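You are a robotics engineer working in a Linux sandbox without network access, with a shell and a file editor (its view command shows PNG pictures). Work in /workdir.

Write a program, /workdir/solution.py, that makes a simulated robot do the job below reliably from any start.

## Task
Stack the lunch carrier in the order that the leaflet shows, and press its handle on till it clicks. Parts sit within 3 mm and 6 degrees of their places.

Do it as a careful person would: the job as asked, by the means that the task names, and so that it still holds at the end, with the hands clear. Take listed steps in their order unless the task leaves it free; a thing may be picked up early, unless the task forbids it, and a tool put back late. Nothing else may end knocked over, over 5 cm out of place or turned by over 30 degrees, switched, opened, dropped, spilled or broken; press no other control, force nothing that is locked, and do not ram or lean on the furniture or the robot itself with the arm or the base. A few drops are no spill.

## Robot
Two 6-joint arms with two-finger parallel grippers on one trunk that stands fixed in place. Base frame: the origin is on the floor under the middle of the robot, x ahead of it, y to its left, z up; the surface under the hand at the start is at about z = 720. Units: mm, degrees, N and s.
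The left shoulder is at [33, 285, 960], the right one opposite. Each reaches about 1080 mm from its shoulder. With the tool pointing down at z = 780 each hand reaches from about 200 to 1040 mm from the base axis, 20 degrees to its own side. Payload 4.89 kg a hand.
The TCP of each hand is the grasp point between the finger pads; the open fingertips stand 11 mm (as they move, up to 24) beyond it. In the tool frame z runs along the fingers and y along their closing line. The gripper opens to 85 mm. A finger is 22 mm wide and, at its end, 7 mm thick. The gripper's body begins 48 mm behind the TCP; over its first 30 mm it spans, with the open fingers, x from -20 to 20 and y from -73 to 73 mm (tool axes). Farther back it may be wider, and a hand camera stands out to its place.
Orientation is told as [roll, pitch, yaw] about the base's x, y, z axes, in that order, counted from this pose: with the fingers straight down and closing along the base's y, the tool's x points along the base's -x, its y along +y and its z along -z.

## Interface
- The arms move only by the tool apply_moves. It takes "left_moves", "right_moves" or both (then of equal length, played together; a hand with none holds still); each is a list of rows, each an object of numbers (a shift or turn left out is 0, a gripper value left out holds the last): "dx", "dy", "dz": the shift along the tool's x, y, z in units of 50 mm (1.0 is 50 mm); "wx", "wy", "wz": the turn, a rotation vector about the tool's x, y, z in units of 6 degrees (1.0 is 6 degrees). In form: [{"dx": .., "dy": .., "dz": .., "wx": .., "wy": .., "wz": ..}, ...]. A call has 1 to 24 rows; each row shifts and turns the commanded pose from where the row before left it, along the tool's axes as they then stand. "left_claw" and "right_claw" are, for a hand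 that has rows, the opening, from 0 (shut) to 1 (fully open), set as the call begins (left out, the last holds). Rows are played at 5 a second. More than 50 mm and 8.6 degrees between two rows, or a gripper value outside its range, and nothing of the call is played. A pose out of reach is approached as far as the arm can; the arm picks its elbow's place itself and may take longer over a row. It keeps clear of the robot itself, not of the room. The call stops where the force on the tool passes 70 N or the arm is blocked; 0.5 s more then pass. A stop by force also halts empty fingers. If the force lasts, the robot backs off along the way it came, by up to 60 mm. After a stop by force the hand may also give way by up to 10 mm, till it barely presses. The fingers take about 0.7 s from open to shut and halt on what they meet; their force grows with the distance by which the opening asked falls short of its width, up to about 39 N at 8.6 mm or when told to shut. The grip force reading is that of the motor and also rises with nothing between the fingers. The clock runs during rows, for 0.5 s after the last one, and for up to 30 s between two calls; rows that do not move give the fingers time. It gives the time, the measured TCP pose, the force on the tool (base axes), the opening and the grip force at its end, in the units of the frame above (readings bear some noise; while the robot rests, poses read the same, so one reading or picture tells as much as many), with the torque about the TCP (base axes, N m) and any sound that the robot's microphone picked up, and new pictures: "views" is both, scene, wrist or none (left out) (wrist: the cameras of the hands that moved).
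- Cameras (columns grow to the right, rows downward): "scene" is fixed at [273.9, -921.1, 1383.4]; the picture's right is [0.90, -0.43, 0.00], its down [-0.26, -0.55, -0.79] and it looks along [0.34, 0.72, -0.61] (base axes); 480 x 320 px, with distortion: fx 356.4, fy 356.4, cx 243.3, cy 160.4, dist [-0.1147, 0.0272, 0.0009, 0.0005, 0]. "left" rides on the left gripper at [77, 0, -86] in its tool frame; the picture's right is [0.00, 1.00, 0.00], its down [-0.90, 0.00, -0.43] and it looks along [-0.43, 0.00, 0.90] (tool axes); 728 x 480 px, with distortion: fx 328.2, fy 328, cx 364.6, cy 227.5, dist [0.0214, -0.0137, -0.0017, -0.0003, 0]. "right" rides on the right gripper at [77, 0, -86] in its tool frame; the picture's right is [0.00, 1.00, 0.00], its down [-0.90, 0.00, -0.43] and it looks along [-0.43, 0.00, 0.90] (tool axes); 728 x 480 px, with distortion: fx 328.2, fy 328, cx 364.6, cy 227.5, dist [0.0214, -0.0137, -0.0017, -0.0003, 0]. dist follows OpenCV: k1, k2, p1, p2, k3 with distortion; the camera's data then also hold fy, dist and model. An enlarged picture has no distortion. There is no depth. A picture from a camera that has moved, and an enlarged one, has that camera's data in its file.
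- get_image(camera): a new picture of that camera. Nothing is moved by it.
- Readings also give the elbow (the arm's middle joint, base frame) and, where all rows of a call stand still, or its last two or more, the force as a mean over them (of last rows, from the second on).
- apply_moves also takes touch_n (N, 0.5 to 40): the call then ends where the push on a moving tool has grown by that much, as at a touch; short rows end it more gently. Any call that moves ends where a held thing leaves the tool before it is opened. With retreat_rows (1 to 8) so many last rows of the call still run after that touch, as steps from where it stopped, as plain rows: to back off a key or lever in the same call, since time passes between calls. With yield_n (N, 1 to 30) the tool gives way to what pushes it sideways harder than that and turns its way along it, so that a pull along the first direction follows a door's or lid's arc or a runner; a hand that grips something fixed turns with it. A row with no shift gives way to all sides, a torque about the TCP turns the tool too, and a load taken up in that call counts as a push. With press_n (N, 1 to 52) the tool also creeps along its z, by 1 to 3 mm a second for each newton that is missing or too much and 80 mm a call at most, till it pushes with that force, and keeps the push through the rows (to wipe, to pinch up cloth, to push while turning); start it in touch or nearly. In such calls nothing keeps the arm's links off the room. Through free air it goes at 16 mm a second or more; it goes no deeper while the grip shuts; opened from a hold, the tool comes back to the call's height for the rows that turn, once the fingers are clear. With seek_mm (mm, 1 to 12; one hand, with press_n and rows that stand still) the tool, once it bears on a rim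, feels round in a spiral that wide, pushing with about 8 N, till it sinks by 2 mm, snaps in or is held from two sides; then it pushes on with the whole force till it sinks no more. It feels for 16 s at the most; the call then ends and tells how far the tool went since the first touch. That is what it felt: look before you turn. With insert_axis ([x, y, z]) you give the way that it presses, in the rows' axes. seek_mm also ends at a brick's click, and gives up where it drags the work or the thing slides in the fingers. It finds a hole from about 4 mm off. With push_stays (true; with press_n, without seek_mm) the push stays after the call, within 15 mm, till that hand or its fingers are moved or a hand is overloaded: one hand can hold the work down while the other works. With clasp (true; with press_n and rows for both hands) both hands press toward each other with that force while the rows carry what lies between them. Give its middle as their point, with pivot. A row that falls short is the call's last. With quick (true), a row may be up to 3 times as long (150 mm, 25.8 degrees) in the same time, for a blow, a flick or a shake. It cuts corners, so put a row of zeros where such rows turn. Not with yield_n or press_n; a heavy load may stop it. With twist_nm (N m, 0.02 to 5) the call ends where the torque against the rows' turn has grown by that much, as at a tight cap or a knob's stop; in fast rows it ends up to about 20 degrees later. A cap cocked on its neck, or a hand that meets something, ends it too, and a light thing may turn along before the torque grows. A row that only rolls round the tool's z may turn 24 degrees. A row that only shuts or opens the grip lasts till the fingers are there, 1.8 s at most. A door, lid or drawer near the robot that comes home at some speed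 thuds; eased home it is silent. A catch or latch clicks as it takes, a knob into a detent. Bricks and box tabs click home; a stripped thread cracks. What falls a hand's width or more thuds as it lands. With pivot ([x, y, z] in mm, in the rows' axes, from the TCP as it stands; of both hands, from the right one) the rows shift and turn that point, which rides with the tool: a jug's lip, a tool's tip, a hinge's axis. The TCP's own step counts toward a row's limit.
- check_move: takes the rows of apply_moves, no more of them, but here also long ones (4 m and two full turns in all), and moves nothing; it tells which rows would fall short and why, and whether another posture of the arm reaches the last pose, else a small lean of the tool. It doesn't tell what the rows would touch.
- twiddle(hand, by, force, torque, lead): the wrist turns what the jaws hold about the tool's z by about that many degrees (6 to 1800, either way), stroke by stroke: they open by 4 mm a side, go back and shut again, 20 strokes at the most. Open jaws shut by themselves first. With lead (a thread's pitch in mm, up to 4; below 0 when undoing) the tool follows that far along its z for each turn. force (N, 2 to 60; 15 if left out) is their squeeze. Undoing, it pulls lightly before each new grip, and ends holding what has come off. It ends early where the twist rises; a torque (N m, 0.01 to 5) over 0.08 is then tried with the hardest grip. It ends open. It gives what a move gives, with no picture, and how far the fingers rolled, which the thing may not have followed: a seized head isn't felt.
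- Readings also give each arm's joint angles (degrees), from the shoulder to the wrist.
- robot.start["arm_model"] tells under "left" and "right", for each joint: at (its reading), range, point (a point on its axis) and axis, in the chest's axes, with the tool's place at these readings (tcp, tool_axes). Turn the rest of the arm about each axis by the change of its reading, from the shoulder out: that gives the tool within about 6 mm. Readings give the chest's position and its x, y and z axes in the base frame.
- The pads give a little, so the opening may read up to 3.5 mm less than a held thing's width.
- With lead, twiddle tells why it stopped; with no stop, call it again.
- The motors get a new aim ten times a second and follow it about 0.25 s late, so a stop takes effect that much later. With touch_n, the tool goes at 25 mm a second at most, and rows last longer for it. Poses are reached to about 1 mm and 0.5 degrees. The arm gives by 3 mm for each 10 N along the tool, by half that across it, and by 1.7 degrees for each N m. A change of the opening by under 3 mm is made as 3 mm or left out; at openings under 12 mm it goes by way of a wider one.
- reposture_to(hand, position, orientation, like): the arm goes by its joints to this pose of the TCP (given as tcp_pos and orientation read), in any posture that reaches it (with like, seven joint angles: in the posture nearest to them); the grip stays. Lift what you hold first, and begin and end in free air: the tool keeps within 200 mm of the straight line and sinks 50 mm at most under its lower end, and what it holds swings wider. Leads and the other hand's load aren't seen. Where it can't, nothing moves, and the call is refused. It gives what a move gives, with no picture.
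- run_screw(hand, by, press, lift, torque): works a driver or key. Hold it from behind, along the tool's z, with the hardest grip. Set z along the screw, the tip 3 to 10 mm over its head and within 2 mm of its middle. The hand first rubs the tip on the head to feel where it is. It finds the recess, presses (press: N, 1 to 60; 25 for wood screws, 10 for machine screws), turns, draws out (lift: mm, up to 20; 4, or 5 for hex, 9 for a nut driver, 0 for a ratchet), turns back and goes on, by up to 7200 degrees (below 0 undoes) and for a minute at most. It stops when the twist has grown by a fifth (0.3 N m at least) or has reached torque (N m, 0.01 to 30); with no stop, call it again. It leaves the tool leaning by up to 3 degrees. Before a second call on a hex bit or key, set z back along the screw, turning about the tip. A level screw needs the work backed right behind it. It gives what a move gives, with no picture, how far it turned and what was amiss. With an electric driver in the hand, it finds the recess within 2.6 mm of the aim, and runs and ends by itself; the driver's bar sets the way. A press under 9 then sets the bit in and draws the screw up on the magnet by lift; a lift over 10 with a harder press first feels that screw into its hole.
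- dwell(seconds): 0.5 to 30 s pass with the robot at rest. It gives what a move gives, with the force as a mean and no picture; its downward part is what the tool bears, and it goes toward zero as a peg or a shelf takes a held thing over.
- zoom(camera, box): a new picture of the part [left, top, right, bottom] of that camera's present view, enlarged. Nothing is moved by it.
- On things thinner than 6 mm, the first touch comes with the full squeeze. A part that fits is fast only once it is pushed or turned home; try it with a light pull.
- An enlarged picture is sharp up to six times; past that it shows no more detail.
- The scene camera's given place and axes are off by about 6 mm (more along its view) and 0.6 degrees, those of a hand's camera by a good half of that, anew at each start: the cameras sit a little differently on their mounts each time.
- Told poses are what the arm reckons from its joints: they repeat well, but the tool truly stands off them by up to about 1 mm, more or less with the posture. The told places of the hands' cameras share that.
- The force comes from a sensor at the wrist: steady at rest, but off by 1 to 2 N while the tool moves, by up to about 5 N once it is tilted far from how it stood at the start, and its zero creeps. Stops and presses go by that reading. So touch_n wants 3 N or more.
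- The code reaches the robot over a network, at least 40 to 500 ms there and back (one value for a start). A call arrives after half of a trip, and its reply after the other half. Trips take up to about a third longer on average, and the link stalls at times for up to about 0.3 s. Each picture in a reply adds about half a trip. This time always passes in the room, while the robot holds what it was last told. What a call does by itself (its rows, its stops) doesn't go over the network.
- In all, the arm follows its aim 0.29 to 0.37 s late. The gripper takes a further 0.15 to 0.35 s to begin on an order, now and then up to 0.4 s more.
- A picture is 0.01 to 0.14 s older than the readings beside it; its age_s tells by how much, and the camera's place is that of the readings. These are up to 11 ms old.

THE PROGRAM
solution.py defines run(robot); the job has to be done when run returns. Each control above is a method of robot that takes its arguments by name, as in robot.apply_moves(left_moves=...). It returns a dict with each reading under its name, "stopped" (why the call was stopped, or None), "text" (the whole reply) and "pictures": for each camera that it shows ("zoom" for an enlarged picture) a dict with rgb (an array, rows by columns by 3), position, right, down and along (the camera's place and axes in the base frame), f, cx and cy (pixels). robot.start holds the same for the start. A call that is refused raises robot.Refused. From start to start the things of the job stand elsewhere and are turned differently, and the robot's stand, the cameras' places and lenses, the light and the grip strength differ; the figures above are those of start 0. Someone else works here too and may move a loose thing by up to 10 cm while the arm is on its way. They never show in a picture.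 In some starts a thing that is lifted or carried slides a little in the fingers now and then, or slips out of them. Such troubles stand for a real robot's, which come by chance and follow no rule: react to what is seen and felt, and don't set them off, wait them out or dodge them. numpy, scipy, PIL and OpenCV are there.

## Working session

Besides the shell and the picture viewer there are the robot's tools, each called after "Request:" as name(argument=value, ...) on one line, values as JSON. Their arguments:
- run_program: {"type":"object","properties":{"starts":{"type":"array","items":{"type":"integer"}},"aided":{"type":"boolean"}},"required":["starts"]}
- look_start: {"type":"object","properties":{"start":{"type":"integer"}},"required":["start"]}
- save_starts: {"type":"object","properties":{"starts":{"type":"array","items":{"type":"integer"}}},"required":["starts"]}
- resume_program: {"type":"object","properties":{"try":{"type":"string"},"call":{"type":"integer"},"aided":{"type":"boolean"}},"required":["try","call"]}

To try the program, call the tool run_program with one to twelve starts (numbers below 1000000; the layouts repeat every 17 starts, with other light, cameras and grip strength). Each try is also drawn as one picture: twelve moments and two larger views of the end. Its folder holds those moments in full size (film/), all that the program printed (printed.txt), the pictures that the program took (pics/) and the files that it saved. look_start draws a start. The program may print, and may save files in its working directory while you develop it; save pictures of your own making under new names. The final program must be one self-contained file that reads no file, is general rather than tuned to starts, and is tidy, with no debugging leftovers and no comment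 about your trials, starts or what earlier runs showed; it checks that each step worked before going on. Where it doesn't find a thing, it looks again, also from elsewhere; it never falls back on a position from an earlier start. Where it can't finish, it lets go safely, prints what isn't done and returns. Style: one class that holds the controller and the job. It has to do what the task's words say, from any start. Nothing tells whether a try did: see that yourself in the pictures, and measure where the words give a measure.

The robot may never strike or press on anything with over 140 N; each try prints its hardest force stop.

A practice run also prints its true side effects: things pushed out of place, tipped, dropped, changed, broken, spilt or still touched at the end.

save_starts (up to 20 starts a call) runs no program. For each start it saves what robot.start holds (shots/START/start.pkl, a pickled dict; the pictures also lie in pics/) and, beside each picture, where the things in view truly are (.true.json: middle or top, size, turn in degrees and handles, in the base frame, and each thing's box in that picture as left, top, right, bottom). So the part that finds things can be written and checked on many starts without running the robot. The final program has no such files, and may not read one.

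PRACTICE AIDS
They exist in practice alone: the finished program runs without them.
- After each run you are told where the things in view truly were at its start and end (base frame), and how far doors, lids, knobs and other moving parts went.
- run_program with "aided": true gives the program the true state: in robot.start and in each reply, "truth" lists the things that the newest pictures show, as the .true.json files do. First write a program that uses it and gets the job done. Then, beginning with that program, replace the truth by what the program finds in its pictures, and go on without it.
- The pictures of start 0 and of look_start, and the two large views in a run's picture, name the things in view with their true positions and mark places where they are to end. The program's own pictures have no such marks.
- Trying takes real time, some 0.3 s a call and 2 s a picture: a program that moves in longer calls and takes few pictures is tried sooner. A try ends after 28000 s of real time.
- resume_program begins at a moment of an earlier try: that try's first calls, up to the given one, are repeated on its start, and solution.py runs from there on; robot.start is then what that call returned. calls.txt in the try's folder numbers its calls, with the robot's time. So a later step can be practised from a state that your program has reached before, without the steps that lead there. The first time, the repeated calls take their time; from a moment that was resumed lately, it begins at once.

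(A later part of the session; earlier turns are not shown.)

```bash
cd /workdir && cat src/h_work.py
```

```text
    # ------------------------------------------------------------ keeping track of things

    def refit(self, view, name, share=0.7):
        """The fit of a thing close to where it was last seen."""
        return rated_fit(view, self.shapes[name], [resting(self.things[name])], ON_TABLE, 5.0, self.solids([name]),
                         share, spin=True)

    def confirm(self, view, name):
        """Whether the picture shows a thing close to where it was last seen; if so, notes its exact place."""
        result = self.refit(view, name)
        if result.good:
            self.things[name] = result.pose
        return result.good

    def search_near(self, view, name):
        """Searches around a thing's last place: on the table, propped on something, or on the carrier."""
        place = self.things[name][:2, 3]
        ways = [(ON_TABLE, 0)]
        if name != "frame":
            ways += [(PROPPED_UP, 12), (PROPPED_UP, self.seat_height("lid") + NESTING)]
        return any(self.identify([name], [view], (place - 170, place + 170), freedom, TABLE + height)
                   for freedom, height in ways)

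    def take_stock(self, view, but):
        """Looks for the other loose things that the picture should show, in case one has been moved."""
        for name in [name for name in self.things if name not in (but, "leaflet")]:
            shape, place = self.shapes[name], self.things[name]
            in_sight = visible_outline(view, shape, place, self.solids([name]))
            if len(in_sight.points) > 0.9 * len(shape.outline) and not self.refit(view, name).good:
                self.identify([name], [view], (place[:2, 3] - 130, place[:2, 3] + 130))

    def span(self, hand, places):
        """How far places lie from a hand's shoulder, seen from above."""
        return np.linalg.norm(places[..., :2] - self.arms[hand].shoulder[:2], axis=-1)

    def find(self, name):
        """Looks for a thing where it was last seen, then from other sides, then all over the table."""
        place = carry(self.things[name], 25 * Z)
        hand = self.fitter if self.span(self.fitter, place) < max(800, self.span(self.helper, place)) else self.helper
        self.make_way(hand)
        for attempt in range(4):
            self.go_to_see(hand, place, 440 if attempt else 380, attempt)
            view = self.look(hand)
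            if self.confirm(view, name) or self.search_near(view, name):
                self.take_stock(view, name)
                return
        if not any(self.identify([name], self.survey(stations)) for stations in SURVEYS):
            raise RuntimeError(f"the {name} is not to be seen")

    def measure_load(self, view, holder):
        """Finds how the part really lies in the holder's fingers; returns whether it could be made out."""
        load = self.load[holder]
        tool = view.tool if holder == view.hand else self.tool(holder)
        pinch, play = tool @ pose(11 * Z), (6, 0.7, 6, 3, 6, 0.5) if load.name == "handle" else (8, 2, 6, 3, 6, 8)
        starts = [pinch @ pose([along, 0, out], turn([roll, swing, 0])) @ pose(-11 * Z) @ load.offset
                  for along, swing, roll, out in product((0, -6, 6), (0, -8, 8), (0, -6, 6), (0, 7))]
        best = rated_fit(view.of_load, SHAPES[load.name], starts, play, 6.0, spin=True, prior=starts[0], about=pinch)
        if best.good:
            load.offset = inverse(tool) @ best.pose
        return best.good

    # ------------------------------------------------------------ taking and setting down

    def feel_towards(self, hand, goal, step, force):
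        """Goes straight to the goal unless something is felt on the way; returns whether it was."""
        return any(self.line(hand, stage, step, touch_n=force) for stage in path_between(self.aim[hand], goal, 48, 90))

    def grasp(self, hand, name, grip):
        """Closes the fingers and checks that they hold the part."""
        self.set_fingers(hand, 0)
        if not grip.width[0] < self.opening(hand) < grip.width[1]:
            self.set_fingers(hand, grip.opening)
            raise RuntimeError(f"the {hand} hand missed the {name}")
        self.load[hand] = Record(name=name, grip=grip, offset=inverse(self.tool(hand)) @ self.things[name])

    def release(self, hand):
        load, self.load[hand] = self.load[hand], None
        self.things[load.name] = self.tool(hand) @ load.offset
        self.set_fingers(hand, load.grip.opening)

    def over_frame(self, p, within):
        return np.linalg.norm(p[:2, 3] - self.things["frame"][:2, 3]) < within

    def lift(self, name, least):
        """How far a part has to be lifted to be free, which is further on the carrier."""
        place = self.things[name]
        return max(least, TABLE + HOVER + 10 - place[2, 3]) if self.over_frame(place, 60) else least

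    def best_grip(self, hand, name, anyhow=False):
        """The handiest grip on a part where it is, or None; unless anyhow, it must serve for the next step too."""
        place, best, least = self.things[name], None, np.inf
        lying = lean(place) > 45
        but = [name, "frame"] if self.over_frame(place, 60) else [name]
        for grip in grips_for(name, lying, anyhow):
            cost = grip.cost
            for height in (0, self.lift(name, APPROACH)):
                if cost < least:
                    cost += self.pose_cost(hand, shifted(place @ grip.tool, height * Z), but, grip.opening)
            if cost < least and not (anyhow or lying):
                cost += self.best_turn(hand, name, inverse(grip.tool), place @ grip.tool)[0]
            if cost < least:
                best, least = grip, cost
        return best

    def approach(self, hand, name, grip, heights):
        """Goes down to a grip in stages, seeing at each that the part is still there; returns the grip's pose."""
        self.make_way(hand)
        self.travel(hand, shifted(self.things[name] @ grip.tool, self.lift(name, APPROACH) * Z), grip.opening)
        for height in (*heights, None):
            if not self.confirm(self.look_at(hand, name), name):
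                raise RuntimeError(f"the {name} is no longer where it was")
            goal = resting(self.things[name]) @ grip.tool
            if height is not None and self.feel_towards(hand, shifted(goal, height * Z), 4, 4) \
                    and self.tool(hand)[2, 3] > goal[2, 3] + 8:
                raise RuntimeError(f"the {hand} hand met something on its way to the {name}")
        return goal

    def take(self, hand, name, grip):
        self.approach(hand, name, grip, (25, 0))
        self.grasp(hand, name, grip)
        self.rise(hand, self.lift(name, CARRY))

    def free_spots(self, hand):
        """Bare places on the table that both this hand and the fitter reach, the best first."""
        spots = spots_in(*self.table_area, TABLE, 25)
        room = distances(spots + 10 * Z, self.obstacles())
        cost = np.linalg.norm(spots - self.tool(hand)[:3, 3], axis=1) / 4 + 2 * np.maximum(0, 180 - room) \
            + np.maximum(0, self.span(self.fitter, spots) - 680) + np.maximum(0, self.span(hand, spots) - 780)
        for i in np.flatnonzero(room > 100):
            patch = spots_in(spots[i] - 70, spots[i] + 70, TABLE, 3)
            clutter = [np.abs(agreement(view, patch, X)).mean() for view in self.overviews
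                       if in_picture(view, patch).all() and not hidden(view.eye, patch[::37], view.solids).any()]
            cost[i] += 600 * min(clutter, default=0.2)
        return [spots[i] for i in np.argsort(cost) if room[i] > 100]

    def set_down(self, hand):
        """Puts the held part on a free place where the fitter can get at it."""
        load, tried = self.load[hand], []
        self.make_way(hand)
        for spot in self.free_spots(hand):
            if len(tried) == 3 or any(np.linalg.norm(spot - other) < 100 for other in tried):
                continue
            tools = [standing(*spot[:2], yaw) @ load.grip.rest @ inverse(load.offset) for yaw in range(0, 360, 20)]
            costs = [self.pose_cost(hand, shifted(tool, APPROACH * Z), load=load, least=15)
                     + np.linalg.norm(difference(tool, self.tool(hand))[3:]) / 4 for tool in tools]
            goal = tools[int(np.argmin(costs))]
            if not np.isfinite(min(costs) + self.pose_cost(hand, goal, load=load, least=15)):
                continue
            tried.append(spot)
            self.travel(hand, shifted(goal, CARRY * Z))
            self.measure_load(self.look(hand), hand)
            yaw = heading(self.tool(hand) @ load.offset @ inverse(load.grip.rest))
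            goal = standing(*spot[:2], yaw) @ load.grip.rest @ inverse(load.offset)
            self.settle(hand, shifted(goal, CARRY * Z))
            touched = self.feel_towards(hand, shifted(goal, 8 * Z), 5, 6) \
                or self.feel_towards(hand, shifted(goal, -12 * Z), 1.5, 3.5)
            if touched and self.tool(hand)[2, 3] < goal[2, 3] + 12:
                self.release(hand)
                self.rise(hand, APPROACH)
                return
            self.rise(hand, APPROACH)
        raise RuntimeError(f"there is no place to set the {load.name} down")

    def hand_over(self, giver):
        """Turns the handle upright by passing it from one hand to the other."""
        taker, load, back = OTHER[giver], self.load[giver], pose(-APPROACH * Z)
        options = []
        for x, y, yaw, grip in product((430, 510, 590), (-90, 0, 90), (0, 25, -25), grips_for("handle")):
            place = standing(x, y, yaw + 90 - 90 * SIDE[giver], TABLE + 70) @ pose(rotation=turn(45 * X))
            given, taken = place @ inverse(load.offset), place @ grip.tool
            cost = self.pose_cost(giver, given, load=load, least=25) + self.pose_cost(giver, given @ back, least=25)
            if np.isfinite(cost):
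                cost += sum(self.pose_cost(taker, tool, (), grip.opening, least=25) for tool in (taken, taken @ back))
                cost += np.linalg.norm(given[:3, 3] - self.tool(giver)[:3, 3]) / 20
                options.append((cost + self.crowding(place[None, :3, 3])[0], given, grip))
        cost, given, grip = min(options, key=lambda option: option[0], default=(np.inf, None, None))
        if not np.isfinite(cost):
            raise RuntimeError("there is no room to pass the handle over")
        self.travel(giver, given)
        self.measure_load(self.look(giver), giver)
        self.travel(taker, self.tool(giver) @ load.offset @ grip.tool @ back, grip.opening)
        if not self.measure_load(self.look(taker), giver):
            raise RuntimeError(f"the handle cannot be made out in the {giver} hand")
        self.things["handle"] = self.tool(giver) @ load.offset
        goal = self.things["handle"] @ grip.tool
        self.settle(taker, goal @ back)
        if self.feel_towards(taker, goal, 4, 4):
            raise RuntimeError(f"the {taker} hand met something on its way to the handle")
        self.grasp(taker, "handle", grip)
        self.release(giver)
        self.line(giver, self.aim[giver] @ back, 12)
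        self.park(giver)

    def fetch(self, name):
        """Gets a part into a hand that can fit it, and returns that hand."""
        for _ in range(4):
            self.find(name)
            lying = lean(self.things[name]) > 45
            hands = (self.helper, self.fitter) if lying else (self.fitter, self.helper)
            for anyhow, hand in product((False, True), hands):
                grip = self.best_grip(hand, name, anyhow)
                if grip:
                    break
            else:
                raise RuntimeError(f"the {name} is out of reach")
            self.take(hand, name, grip)
            if lying and not anyhow:
                self.hand_over(hand)
                hand = OTHER[hand]
            if not anyhow and np.isfinite(self.best_turn(hand, name, self.load[hand].offset)[0]):
                return hand
            self.set_down(hand)
        raise RuntimeError(f"no grip on the {name} serves to fit it")

    def clear_hands(self):
        """Draws the hands back from whatever they are near, and sets down what they hold."""
        for hand in sorted(HANDS, key=lambda h: self.load[h] is not None):
            if self.tool(hand)[2, 3] < TABLE + 200:
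                self.line(hand, self.aim[hand] @ pose(-50 * Z), 10)
            if self.over_frame(self.tool(hand), 140) and self.tool(hand)[2, 3] < TABLE + HOVER + 60:
                self.rise(hand, TABLE + HOVER + 75 - self.tool(hand)[2, 3])
        for hand in HANDS:
            if self.load[hand]:
                self.set_down(hand)

    # ------------------------------------------------------------ building the carrier

    def seat_height(self, name):
        """How high above the frame's underside a part belongs."""
        if name == "handle":
            return STRAP_TOP - SOCKET_DEPTH
        return BASE_TOP + sum(part in HUES for part in self.stacked) * (TIN_HEIGHT - NESTING)

    def on_axis(self, height, yaw):
        """A pose between the frame's straps."""
        return resting(self.things["frame"]) @ standing(0, 0, yaw, height)

    def best_turn(self, hand, name, offset, start=None):
        """The cost of the handiest of the equivalent turns in which a part can be fitted, and that turn."""
        wrist = (self.angles(hand) if start is None else self.reach(hand, start))[5]

        def cost(yaw):
            tools = [self.on_axis(height, yaw) @ inverse(offset) for height in (HOVER, self.seat_height(name))]
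            awkward = sum(self.pose_cost(hand, tool, ["frame", name], 20) for tool in tools)
            return awkward + 0.2 * abs(self.reach(hand, tools[0])[5] - wrist) if np.isfinite(awkward) else awkward

        return min((cost(yaw), yaw) for yaw in range(0, 360, 30 if name == "lid" else 180))

    def sight_carrier(self, hand):
        """Looks at the carrier past the held part, and for it if it has been moved."""
        load, shape = self.load[hand], self.shapes["frame"]
        for attempt in range(4):
            hover = self.on_axis(HOVER + 10, self.best_turn(hand, load.name, load.offset)[1]) @ inverse(load.offset)
            options = []
            for x, y in product((-50, 0, 50), (-160, -110, 110, 160)):
                tool = hover @ pose([x, y, -25 * attempt])
                view = self.imagined_view(hand, tool)
                view.solids = placed(gripper_solids(self.opening(hand)), tool) \
                    + placed(SHAPES[load.name].solids, tool @ load.offset)
                seen = len(visible_outline(view, shape, self.things["frame"]).points) / len(shape.outline)
                cost = self.pose_cost(hand, tool, load=load, least=12) - 150 * seen + 0.1 * np.hypot(x, y)
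                options.append((cost + 0.03 * np.linalg.norm(difference(tool, self.tool(hand))[:3]), tool))
            cost, tool = sorted(options, key=lambda option: option[0])[attempt]
            if not np.isfinite(cost):
                break
            self.travel(hand, tool)
            if self.confirm(self.look_at(hand, "frame"), "frame"):
                return
            self.search_near(self.look(hand), "frame")
        raise RuntimeError("the carrier is not to be seen")

    def line_up(self, hand, yaw, height, shift=0.0):
        """Holds the part exactly between the straps, going by a picture of both; returns the carrier's merit."""
        load, view = self.load[hand], self.look(hand)
        if not self.measure_load(view, hand):
            raise RuntimeError(f"the {load.name} cannot be made out in the {hand} hand")
        view.solids = view.of_load.solids + self.load_solids(hand)
        carrier, frame, others = self.shapes["frame"], resting(self.things["frame"]), self.solids(["frame"])
        starts = [shifted(frame, step) for step in (0 * X, 3 * X, -3 * X, 3 * Y, -3 * Y)]
        result = rated_fit(view, carrier, starts, (3, 3, 0.7, 0.02, 0.02, 0.7), 6.0, others, 0.15, prior=frame)
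        if result.merit > 0.3:
            # The parts have some play on the straps, so the straps decide along the narrow way of the slots.
            others += placed(carrier.solids[len(FRAME.solids):], result.pose)
            self.things["frame"] = fit(view, FRAME, result.pose, (1.5, 0.02, 0.02, 0.02, 0.02, 0.02), 3.5, others,
                                       about=result.pose).pose
        self.settle(hand, self.on_axis(height, yaw) @ pose(shift * X) @ inverse(load.offset))
        return result.merit

    def hover(self, hand):
        """Brings the held part over the carrier, wherever that is by now; returns the part's turn on it."""
        load = self.load[hand]
        for least_merit in (0.56, 0.3, 0.3):
            yaw = self.best_turn(hand, load.name, load.offset)[1]
            self.travel(hand, self.on_axis(HOVER, yaw) @ inverse(load.offset))
            if self.line_up(hand, yaw, HOVER) > least_merit:
                return yaw
            self.sight_carrier(hand)
        raise RuntimeError(f"the carrier cannot be made out under the {load.name}")

    def free_side(self, hand):
        """The way along the tool's y in which a step aside suits the arm better."""
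        return min((1, -1), key=lambda side: self.pose_cost(hand, self.aim[hand] @ pose(55 * side * Y)))

    def load_height(self, hand):
        return (self.tool(hand) @ self.load[hand].offset)[2, 3] - self.things["frame"][2, 3]

    def lower_to(self, hand, height, step, force):
        """Lowers the held part to a height on the carrier; returns whether it met something before."""
        drop = self.load_height(hand) - height
        return drop > 1 and self.feel_towards(hand, shifted(self.aim[hand], -drop * Z), step, force)

    def put_on(self, hand):
        """Threads the held part onto the straps, seats it and lets go."""
        load = self.load[hand]
        seat = self.seat_height(load.name)
        entry = {"handle": STRAP_TOP, "lid": seat + 12}.get(load.name, STRAP_TOP - EAR_BOTTOM)
        ready = HOVER if load.name == "handle" else entry + 7
        yaw = self.hover(hand)
        if self.lower_to(hand, ready, 5, 4):
            raise RuntimeError(f"the {load.name} met something above the carrier")
        for shift in (0, 0, 1.3, -1.3, 2.5, -2.5):
            if load.name == "handle":
                # Right over the straps the handle hides them from the camera.
                self.settle(hand, self.aim[hand] @ pose(55 * self.free_side(hand) * Y))
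            self.line_up(hand, yaw, ready, shift)
            stages = ((entry + 7, 4, 4), (max(entry - 12, seat + 7), 1.5, 3.5), (seat + 7, 5, 7), (seat - 7, 1.2, 4))
            any(self.lower_to(hand, *stage) for stage in stages)
            if self.load_height(hand) < seat + 2.5:
                self.release(hand)
                self.rise(hand, TABLE + HOVER + 75 - self.tool(hand)[2, 3])
                return
            self.line(hand, shifted(self.aim[hand], max(0, ready - self.load_height(hand)) * Z), 8)
        raise RuntimeError(f"the {load.name} does not go on")

    def is_seated(self, name):
        """Whether a look at the carrier shows the part in its place."""
        hand, seat_height = self.fitter, self.seat_height(name)
        self.make_way(hand)
        for attempt in range(2):
            self.go_to_see(hand, carry(self.things["frame"], (seat_height + 40) * Z), 260, attempt)
            view, seat = self.look(hand), self.on_axis(seat_height, 0)
            result = rated_fit(view, SHAPES[name], [seat], (5, 5, 8, 2, 2, 4), 6.0, self.solids([name]), spin=True)
            if not result.good:
                continue
            self.things[name] = result.pose
            if sits_in(name, result.pose, seat):
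                return True
            carrier = self.refit(view, "frame", share=0.15)
            if carrier.good:
                self.things["frame"] = carrier.pose
                if sits_in(name, result.pose, self.on_axis(seat_height, 0)):
                    return True
        return False

    def press_home(self):
        """Presses on the handle with shut fingers until it clicks, then tries it with a light pull."""
        hand = self.fitter
        self.things["handle"] = self.on_axis(self.seat_height("handle"), 0)
        grip = self.best_grip(hand, "handle")
        if grip is None:
            raise RuntimeError("the handle is out of reach")
        goal = self.approach(hand, "handle", grip, (35,))
        self.set_fingers(hand, 0)
        if not self.feel_towards(hand, shifted(goal, 14 * Z), 1.5, 4):
            raise RuntimeError("the fingers did not meet the handle")
        self.heard = ""
        for force in (15, 30, 48):
            self.play(hand, [self.aim[hand]] * 8, press_n=force)
            if "snap" in self.heard or "click" in self.heard:
                break
        self.line(hand, shifted(goal, 35 * Z), 8)
        self.set_fingers(hand, grip.opening)
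        if not self.confirm(self.look(hand), "handle"):
            raise RuntimeError("the handle has moved under the press")
        goal = self.things["handle"] @ grip.tool
        if self.feel_towards(hand, goal, 4, 4):
            raise RuntimeError("the fingers met something beside the handle")
        self.grasp(hand, "handle", grip)
        holds = self.feel_towards(hand, shifted(goal, 7 * Z), 1.0, 4.5)
        self.settle(hand, goal)
        self.release(hand)
        self.rise(hand, APPROACH)
        if not holds:
            raise RuntimeError("the handle has not clicked home")

    def install(self, name):
        """Gets one part into its place, starting over after any trouble."""
        for attempt in range(8):
            try:
                if attempt:
                    self.clear_hands()
                if not (self.over_frame(self.things[name], 100) and self.is_seated(name)):
                    self.find("frame")
                    self.put_on(self.fetch(name))
                    if not self.is_seated(name):
                        raise RuntimeError(f"the {name} does not sit in its place")
                if name == "handle":
                    self.press_home()
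                break
            except RuntimeError as trouble:
                print(f"Trouble: {trouble}.")
        else:
            raise RuntimeError(f"the {name} could not be fitted")
        self.stacked[name] = pose(self.seat_height(name) * Z)
        self.shapes["frame"] = carrier_shape(self.stacked)
        del self.things[name]

    def run(self):
        try:
            self.get_bearings()
            for name in self.read_leaflet() + ["lid", "handle"]:
                self.install(name)
            print(f"Done: {', '.join(self.stacked)} are stacked, and the handle holds.")
        except RuntimeError as trouble:
            left_over = [name for name in (*HUES, "lid", "handle") if name not in self.stacked]
            print(f"Not done, as {trouble}. Still to fit: {', '.join(left_over)}.")
        try:
            if "frame" in self.things:
                self.clear_hands()
            for hand in HANDS:
                self.park(hand)
        except RuntimeError as trouble:
            print(f"The hands are not parked, as {trouble}.")


def run(robot):
    LunchCarrierJob(robot).run()
```

```bash
cd /workdir && cat src/a_head.py src/b_geo.py src/c_parts.py src/d_pic.py
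```

```text
"""Stacks the lunch carrier in the order of its leaflet and presses the handle on.

Lengths are in mm, angles in degrees, poses are 4x4 matrices in the base frame.
"""
from itertools import product
from types import SimpleNamespace as Record

import cv2
import numpy as np
from scipy.optimize import least_squares
from scipy.spatial.transform import Rotation

X, Y, Z = np.eye(3)
TABLE = 720.0

# ---------------------------------------------------------------- poses

def unit(v):
    return v / np.maximum(np.linalg.norm(v, axis=-1, keepdims=True), 1e-9)


def turn(vector):
    """Rotation matrix of a rotation vector given in degrees."""
    return Rotation.from_rotvec(np.asarray(vector, float), degrees=True).as_matrix()


def turn_vector(matrix):
    return Rotation.from_matrix(matrix).as_rotvec(degrees=True)


def pose(position=(0, 0, 0), rotation=np.eye(3)):
    matrix = np.eye(4)
    matrix[:3, :3], matrix[:3, 3] = rotation, position
    return matrix


def inverse(p):
    return np.linalg.inv(p)


def carry(p, points):
    return np.asarray(points, float) @ p[:3, :3].T + p[:3, 3]


def shifted(p, shift):
    return pose(p[:3, 3] + shift, p[:3, :3])


def nudged(p, step):
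    """The pose shifted by step[:3] and turned about its own origin by step[3:]."""
    return pose(p[:3, 3] + step[:3], turn(step[3:]) @ p[:3, :3])


def difference(p, q):
    """The step that nudges q onto p."""
    return np.r_[p[:3, 3] - q[:3, 3], turn_vector(p[:3, :3] @ q[:3, :3].T)]


def heading(p):
    return np.degrees(np.arctan2(p[1, 0], p[0, 0]))


def wrapped(angle, period=360.0):
    return (angle + period / 2) % period - period / 2


def standing(x, y, yaw=0.0, z=TABLE):
    return pose([x, y, z], turn(yaw * Z))


def lean(p):
    """How far the pose's z axis is off the vertical."""
    return np.degrees(np.arccos(min(1.0, p[2, 2])))


HALF_TURN = pose(rotation=turn(180 * Z))


# ---------------------------------------------------------------- shapes
# A shape has outline samples and solids that hide what lies behind them.
# A sample is a row: point, tangent, two half sides of the cross-section,
# its corner radius, and a flag for bars darker than their surroundings.

def bar(start, end, count, side_a=(0, 0, 0), side_b=(0, 0, 0), radius=0.0, dark=0):
    start, end = np.array(start, float), np.array(end, float)
    points = start + np.outer((np.arange(count) + 0.5) / count, end - start)
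    return np.c_[points, np.tile(np.r_[unit(end - start), side_a, side_b, radius, dark], (count, 1))]


def ring(z, ring_radius, count, half_width=0.0, half_height=0.0, radius=0.0, dark=0):
    angle = (np.arange(count) + 0.5) * 2 * np.pi / count
    out = np.c_[np.cos(angle), np.sin(angle), 0 * angle]
    rest = np.tile(np.r_[half_height * Z, radius, dark], (count, 1))
    return np.c_[out * ring_radius + z * Z, np.cross(Z, out), out * half_width, rest]


def box_outline(centre, half, radius, counts):
    rows = []
    for i in range(3):
        along = np.eye(3)[i] * (half[i] - 2 * radius)
        sides = [np.eye(3)[j] * (half[j] - radius) for j in range(3) if j != i]
        if counts[i]:
            rows.append(bar(centre - along, centre + along, counts[i], *sides, radius))
    return np.vstack(rows)


def moved_outline(rows, p):
    vectors = rows[:, 3:12].reshape(-1, 3) @ p[:3, :3].T
    return np.c_[carry(p, rows[:, :3]), vectors.reshape(-1, 9), rows[:, 12:]]


def both_ends(rows):
    rows = np.vstack(rows)
    return np.vstack([rows, moved_outline(rows, HALF_TURN)])


def box(centre, half, rotation=np.eye(3)):
    return pose(centre, rotation), np.array(half, float), False


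def cylinder(centre, radius, half_length, rotation=np.eye(3)):
    return pose(centre, rotation), np.array([radius, radius, half_length], float), True


def placed(solids, p):
    return [(p @ place, half, is_round) for place, half, is_round in solids]


def hidden(eye, points, solids):
    """Which points have one of the solids between them and the eye."""
    covered = np.zeros(len(points), bool)
    for place, half, is_round in solids:
        origin = (eye - place[:3, 3]) @ place[:3, :3]
        ray = (points - eye) @ place[:3, :3]
        ray[np.abs(ray) < 1e-9] = 1e-9
        low, high = (-half - origin) / ray, (half - origin) / ray
        enter, leave = np.minimum(low, high).max(1), np.maximum(low, high).min(1)
        if is_round:
            a = (ray[:, :2] ** 2).sum(1)
            b = ray[:, :2] @ origin[:2]
            root = np.sqrt(np.maximum(b * b - a * (origin[:2] @ origin[:2] - half[0] ** 2), 0))
            enter, leave = np.maximum(enter, (-b - root) / a), np.minimum(leave, (-b + root) / a)
        covered |= np.maximum(enter, 0) < np.minimum(leave, 1)
    return covered


def distances(points, solids):
    """Each point's distance to the nearest of the solids."""
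    nearest = np.full(len(points), 1e3)
    for place, half, is_round in solids:
        local = np.abs((points - place[:3, 3]) @ place[:3, :3])
        beyond = local - half
        if is_round:
            beyond = np.c_[np.hypot(local[:, 0], local[:, 1]) - half[0], beyond[:, 2]]
        distance = np.linalg.norm(np.maximum(beyond, 0), axis=1) + np.minimum(beyond.max(1), 0)
        nearest = np.minimum(nearest, distance)
    return nearest


def silhouette(shape, p, eye):
    """Outline points of a shape as seen from the eye, with tangents, outward normals and dark flags."""
    rows = np.vstack([shape.outline, shape.outline])
    side = np.repeat([1.0, -1.0], len(shape.outline))[:, None]
    points = carry(p, rows[:, :3])
    tangent, a, b = (rows[:, i:i + 3] @ p[:3, :3].T for i in (3, 6, 9))
    across = np.cross(tangent, unit(points - eye))
    normal = side * unit(across)
    for half_side in (a, b):
        points = points + half_side * np.sign((half_side * normal).sum(1, keepdims=True))
    return points + rows[:, 12:13] * normal, tangent, normal, rows[:, 13], np.linalg.norm(across, axis=1) > 0.2


# ---------------------------------------------------------------- the things of the job
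# Origins lie in the middle of the underside; x runs through the ears, straps or sockets.
# "coarse" and "marks" are sparse templates that find a thing's place and its turn.

STRAP_OFFSET = 65.5
STRAP_TOP = 198.0
BASE_TOP = 3.5
TIN_HEIGHT = 54.6
TIN_WALL = 53.6
EAR_BOTTOM = 34.4
NESTING = 5.6
GRIP_HEIGHT = 39.9
CROSSBAR_HEIGHT = 3.4
SOCKET_DEPTH = 14.0
HUES = {"red": 2.0, "yellow": 45.0, "blue": 222.0}


def tin_shape():
    centre, half = np.array([65.6, 0, 41.0]), np.array([9.6, 13.4, 6.55])
    ear = [box_outline(centre, half, 0.9, (8, 12, 4))]
    for side in (1, -1):
        ear.append(bar([STRAP_OFFSET + 2.45 * side, -7, 47.75], [STRAP_OFFSET + 2.45 * side, 7, 47.75], 4))
        ear.append(bar([STRAP_OFFSET - 1.5, 7.95 * side, 47.75], [STRAP_OFFSET + 1.5, 7.95 * side, 47.75], 2))
    marks = [bar([75, -11, 47], [75, 11, 47], 6), bar([59, 13.4, 47], [73, 13.4, 47], 4),
             bar([59, -13.4, 47], [73, -13.4, 47], 4)]
    return Record(outline=np.vstack([ring(53.7, TIN_WALL, 140, 1.6, 0.65, 0.2, dark=1), both_ends(ear)]),
                  solids=[cylinder([0, 0, 28.2], 55.1, 23.3), box(centre, half - 0.5),
                          box(centre * [-1, 1, 1], half - 0.5)],
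                  coarse=np.vstack([ring(54, 55.3, 20), ring(54, 51.9, 19)]), marks=both_ends(marks), least_merit=0.6)


def frame_shape():
    x = STRAP_OFFSET
    end = [bar([53, 0, 1.2], [70, 0, 1.2], 7, 11.3 * Y, 1.2 * Z), bar([66, -10, 1.2], [66, 10, 1.2], 8, 5 * X, 1.2 * Z),
           bar([x, 0, 10], [x, 0, 189], 50, 1.45 * X, 6.9 * Y), bar([x, -2.8, 197], [x, 2.8, 197], 5, 0.65 * X, Z)]
    marks = [bar([x, -3, STRAP_TOP], [x, 3, STRAP_TOP], 1)]
    solids = [cylinder([0, 0, 1.2], 51.0, 1.7), box([0, 0, 1.2], [71, 11.3, 1.7])]
    for side in (1, -1):
        end.append(bar([x, 6.55 * side, 191.4], [x, 3.6 * side, 197.3], 4, 1.05 * X))
        marks.append(bar([x, 6.9 * side, 10], [x, 6.9 * side, 189], 14))
        solids += [box([x * side, 0, 95.4], [1.45, 6.9, 95.4]), box([x * side, 0, 191], [0.65, 3.8, 6])]
    return Record(outline=np.vstack([ring(1.2, 51.0, 100, 0, 1.2), both_ends(end)]), solids=solids,
                  coarse=ring(2, 51.0, 36), marks=both_ends(marks), least_merit=0.48)


def lid_shape():
    return Record(outline=np.vstack([ring(6.95, 52.7, 120, 2.5, 0, 0.5), ring(25.4, 8.7, 40, 2, 4.4, 1, dark=1)]),
                  solids=[cylinder([0, 0, 6.95], 55.3, 1.5), cylinder([0, 0, 25.4], 11.2, 5.4)],
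                  coarse=np.vstack([ring(7, 55.7, 28), ring(26, 12.3, 10)]), marks=None, least_merit=0.7)


def handle_shape():
    along_x = turn(90 * Y)
    centre, half = np.array([65.5, 0, 9.0]), np.array([8.4, 13.2, 9.0])
    end = [box_outline(centre, half, 1.0, (6, 9, 6)),
           bar([47, 0, GRIP_HEIGHT], [57, 0, GRIP_HEIGHT], 4, radius=2.9),
           bar([STRAP_OFFSET, 0, 19], [STRAP_OFFSET, 0, 31], 5, radius=2.9),
           moved_outline(ring(42.3, 6.7, 16, 1, 0.5, 1.5, dark=1), pose(GRIP_HEIGHT * Z, along_x))]
    middle = [bar([-41, 0, GRIP_HEIGHT], [41, 0, GRIP_HEIGHT], 36, radius=9.2, dark=1),
              bar([-54, 0, CROSSBAR_HEIGHT], [54, 0, CROSSBAR_HEIGHT], 36, 8 * Y, 1.2 * Z)]
    solids = [cylinder(GRIP_HEIGHT * Z, 9.0, 43.8, along_x), box(CROSSBAR_HEIGHT * Z, [58, 8, 1.2])]
    for side in (1, -1):
        solids += [box(centre * [side, 1, 1], half - 0.5), cylinder([STRAP_OFFSET * side, 0, 26], 2.7, 11),
                   cylinder([53 * side, 0, GRIP_HEIGHT], 2.7, 9, along_x)]
    coarse = both_ends([bar([-42, 9.8, 0], [42, 9.8, 0], 9), bar([44.3, -6, 0], [44.3, 6, 0], 3)])
    return Record(outline=np.vstack(middle + [both_ends(end)]), solids=solids, coarse=coarse, marks=None,
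                  least_merit=0.48)


LEAFLET_FACE = pose(rotation=np.c_[-Y, turn(30 * Y) @ Z, turn(30 * Y) @ -X])


def leaflet_shape():
    """The origin is the middle of the bottom edge, and the board leans back towards +x."""
    border = [bar([-205, 3, 0], [205, 3, 0], 50), bar([-205, 303, 0], [205, 303, 0], 20),
              bar([210, 6, 0], [210, 300, 0], 25), bar([-210, 6, 0], [-210, 300, 0], 25)]
    grid = [bar([x, 12, 0], [x, 270, 0], 16, radius=0.8, dark=1) for x in (-101, 0, 101)]
    grid.append(bar([-200, 142, 0], [200, 142, 0], 25, radius=0.8, dark=1))
    outline = moved_outline(np.vstack(border + grid), LEAFLET_FACE)
    return Record(outline=outline, solids=placed([box([0, 152, -6], [208, 149, 3])], LEAFLET_FACE),
                  coarse=outline[::3], marks=None, least_merit=0.48)


TIN, FRAME, LID, HANDLE, LEAFLET = tin_shape(), frame_shape(), lid_shape(), handle_shape(), leaflet_shape()
SHAPES = {"frame": FRAME, "lid": LID, "handle": HANDLE, "leaflet": LEAFLET, **dict.fromkeys(HUES, TIN)}
HANDLE_ON_ITS_SIDE = pose(9.3 * Z, turn(100 * X)) @ pose(-GRIP_HEIGHT * Z)


def resting(p):
    """The nearest pose in which a thing rests on the table, unless it is clearly propped up."""
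    rest = HANDLE_ON_ITS_SIDE if lean(p) > 45 else np.eye(4)
    foot = p @ inverse(rest)
    return p if foot[2, 3] > TABLE + 12 or lean(foot) > 4 else standing(*foot[:2, 3], heading(foot)) @ rest


def sits_in(name, p, seat):
    """Whether a part's measured pose is that of its seat."""
    offset = inverse(seat) @ p
    high_edge = offset[2, 3] + TIN_WALL * np.radians(lean(p) - 1)
    aligned = name == "lid" or abs(wrapped(heading(offset), 180)) < 4
    return np.hypot(*offset[:2, 3]) < 4 and high_edge < 3 and aligned


def carrier_shape(stacked):
    """The frame together with the parts on it, which are given by their poses in the frame."""
    tins = [p for name, p in stacked.items() if name in HUES]
    if not tins:
        return FRAME
    straps = FRAME.outline[FRAME.outline[:, 2] > tins[-1][2, 3] + TIN_HEIGHT]
    outline = [straps, moved_outline(TIN.outline, tins[-1])]
    outline += [moved_outline(SHAPES[name].outline, p) for name, p in stacked.items() if name not in HUES]
    top = "lid" if "lid" in stacked else list(stacked)[-1]
    solids = FRAME.solids + [solid for name, p in stacked.items() for solid in placed(SHAPES[name].solids, p)]
    return Record(outline=np.vstack(outline), solids=solids, coarse=moved_outline(SHAPES[top].coarse, stacked[top]),
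                  marks=moved_outline(TIN.marks, tins[-1]), least_merit=0.5)


FINGERS_DOWN = np.diag([-1.0, 1.0, -1.0])


def fingertip(opening):
    """How far the fingertips stand beyond the TCP."""
    return float(np.interp(opening, [0, 25, 50, 70, 85], [24, 23.5, 20.5, 16, 11]))


def gripper_solids(opening):
    tip = fingertip(opening)
    solids = [box([0, 0, -84], [20, 75, 38])]
    for side in (1, -1):
        solids += [box([0, side * (opening / 2 + 7), tip - 25], [12.5, 8.5, 26]),
                   box([0, side * (opening / 2 + 17), tip - 57], [17, 18.5, 19])]
    return solids


# ---------------------------------------------------------------- pictures

def make_view(picture, mount=np.eye(4), solids=()):
    """A picture with its camera; mount corrects the told camera pose, solids are in the way."""
    axes = np.c_[picture["right"], picture["down"], picture["along"]]
    told = pose(picture["position"], Rotation.from_matrix(axes).as_matrix())
    image = picture["rgb"].astype(np.float32)
    image *= 128 / max(float(np.median(image[::4, ::4])), 30)
    camera = told @ mount
    return Record(told=told, camera=camera, eye=camera[:3, 3], image=image, solids=list(solids), blurred={}, field=None,
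                  focal=np.array([picture["f"], picture.get("fy", picture["f"])], float),
                  centre=np.array([picture["cx"], picture["cy"]], float),
                  dist=np.array(picture.get("dist", np.zeros(5)), float),
                  size=np.array(image.shape[1::-1], float))


def project(view, points):
    local = (np.asarray(points, float) - view.eye) @ view.camera[:3, :3]
    xy = np.clip(local[..., :2] / np.maximum(local[..., 2:], 1.0), -1.7, 1.7)
    if view.dist.any():
        k1, k2, p1, p2, k3 = view.dist
        x, y = xy[..., 0], xy[..., 1]
        r2 = np.minimum(x * x + y * y, 2.5)
        radial = 1 + r2 * (k1 + r2 * (k2 + r2 * k3))
        xy = np.stack([x * radial + 2 * p1 * x * y + p2 * (r2 + 2 * x * x),
                       y * radial + 2 * p2 * x * y + p1 * (r2 + 2 * y * y)], -1)
    return xy * view.focal + view.centre


def in_picture(view, points, margin=4):
    pixel = project(view, points)
    ahead = (points - view.eye) @ view.camera[:3, 2] > 20
    return ahead & (pixel >= margin).all(-1) & (pixel < view.size - margin).all(-1)


def colours(view, points, blur=0.7):
    """The picture's colours where the points appear."""
    blur = max(0.5, round(2 * blur) / 2)
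    if blur not in view.blurred:
        view.blurred[blur] = cv2.GaussianBlur(view.image, (0, 0), blur)
    pixel = project(view, points).astype(np.float32)
    count = pixel.size // 2
    grid = np.resize(pixel, (count // 256 + 1, 256, 2))
    found = cv2.remap(view.blurred[blur], grid, None, cv2.INTER_LINEAR, borderMode=cv2.BORDER_REPLICATE)
    return found.reshape(-1, 3)[:count].reshape(pixel.shape[:-1] + (3,))


def visible_outline(view, shape, p, others=()):
    points, tangent, normal, dark, usable = silhouette(shape, p, view.eye)
    usable &= in_picture(view, points)
    index = np.flatnonzero(usable)
    solids = placed(shape.solids, p) + view.solids + list(others)
    index = index[~hidden(view.eye, points[index] + 0.6 * normal[index], solids)]
    return Record(points=points[index], tangent=tangent[index], normal=normal[index], dark=dark[index])


def edges_near(view, outline, reach):
    """Offsets (mm) and strengths (0 to 1) of the picture's best edges across each outline point."""
    depth = (outline.points - view.eye) @ view.camera[:3, 2]
    pixel_mm = np.median(depth) / view.focal[0]
    step = max(0.7 * pixel_mm, reach / 24)
    half = int(np.ceil(reach / step)) + 2
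    offsets = np.arange(-half, half + 1) * step
    along = np.linspace(-1, 1, 5) * max(1.0, 2 * pixel_mm)
    grid = (outline.points[:, None, None] + outline.normal[:, None, None] * offsets[:, None, None]
            + outline.tangent[:, None, None] * along[:, None])
    profile = colours(view, grid, max(0.8, 0.8 * step / pixel_mm)).mean(2)
    slope = (profile[:, 2:] - profile[:, :-2]) / (profile[:, 1:-1].mean(2, keepdims=True) + 60) * 188
    light = slope.mean(2)
    size = np.sqrt(light ** 2 + 0.5 * ((slope - light[..., None]) ** 2).mean(2))
    size[(outline.dark[:, None] > 0) & (light < 0)] = 0
    left, middle, right = size[:, :-2], size[:, 1:-1], size[:, 2:]
    peak = (middle > left) & (middle >= right)
    place = offsets[2:-2] + step * np.where(peak, 0.5 * (left - right) / np.minimum(left - 2 * middle + right, -1e-6), 0)
    floor = max(2.0, 2.5 * np.quantile(size, 0.35))
    strength = peak * middle ** 2 / (middle ** 2 + floor ** 2)
    strength *= np.sqrt(middle / (cv2.dilate(middle, np.ones((1, 11), np.uint8)) + 1e-6))
    best = np.argsort(-strength, 1)[:, :4]
    return np.take_along_axis(place, best, 1), np.take_along_axis(strength, best, 1), pixel_mm


def fit(view, shape, guess, freedom, reach=6.0, others=(), prior=None, about=None):
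    """Fits a shape's outline to a picture.

    freedom holds the spreads of the six errors of the prior (else the guess), along and round the axes of about.
    The result has the pose, the share of the outline that lies on edges, and the information gained.
    """
    prior = guess if prior is None else prior
    about = pose(prior[:3, 3]) if about is None else about
    basis = np.kron(np.eye(2), about[:3, :3].T)
    basis[:3, 3:] = about[:3, :3].T @ np.radians(np.cross(np.eye(3), about[:3, 3] - prior[:3, 3])).T
    stiffness = basis.T @ np.diag(1 / np.square(np.asarray(freedom, float))) @ basis
    result = Record(pose=guess, view=view, support=0.0, information=np.zeros((6, 6)))
    for span in [s for s in (reach, reach / 2, reach / 4) if s > 2.0] + [2.0, 1.5]:
        p = result.pose
        outline = visible_outline(view, shape, p, others)
        if len(outline.points) < 8:
            break
        offset, strength, pixel_mm = edges_near(view, outline, span)
        jacobian = np.c_[outline.normal, np.radians(np.cross(outline.points - p[:3, 3], outline.normal))]
        finest = max(0.2, 0.6 * pixel_mm)
        step, pull = np.zeros(6), difference(prior, p)
        for width in np.maximum(span * np.geomspace(0.5, 0.12, 12), finest):
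            match = strength * np.exp(-0.5 * ((offset - (jacobian @ step)[:, None]) / width) ** 2)
            share = match / (match.sum(1, keepdims=True) + 0.15) / (6 * width ** 2)
            information = jacobian.T @ (jacobian * share.sum(1, keepdims=True))
            step = np.linalg.solve(information + stiffness, jacobian.T @ (share * offset).sum(1) + stiffness @ pull)
        match = strength * np.exp(-0.5 * ((offset - (jacobian @ step)[:, None]) / (2 * finest)) ** 2)
        result = Record(pose=nudged(p, step), view=view, support=float(match.max(1).mean()), information=information)
    return result
```

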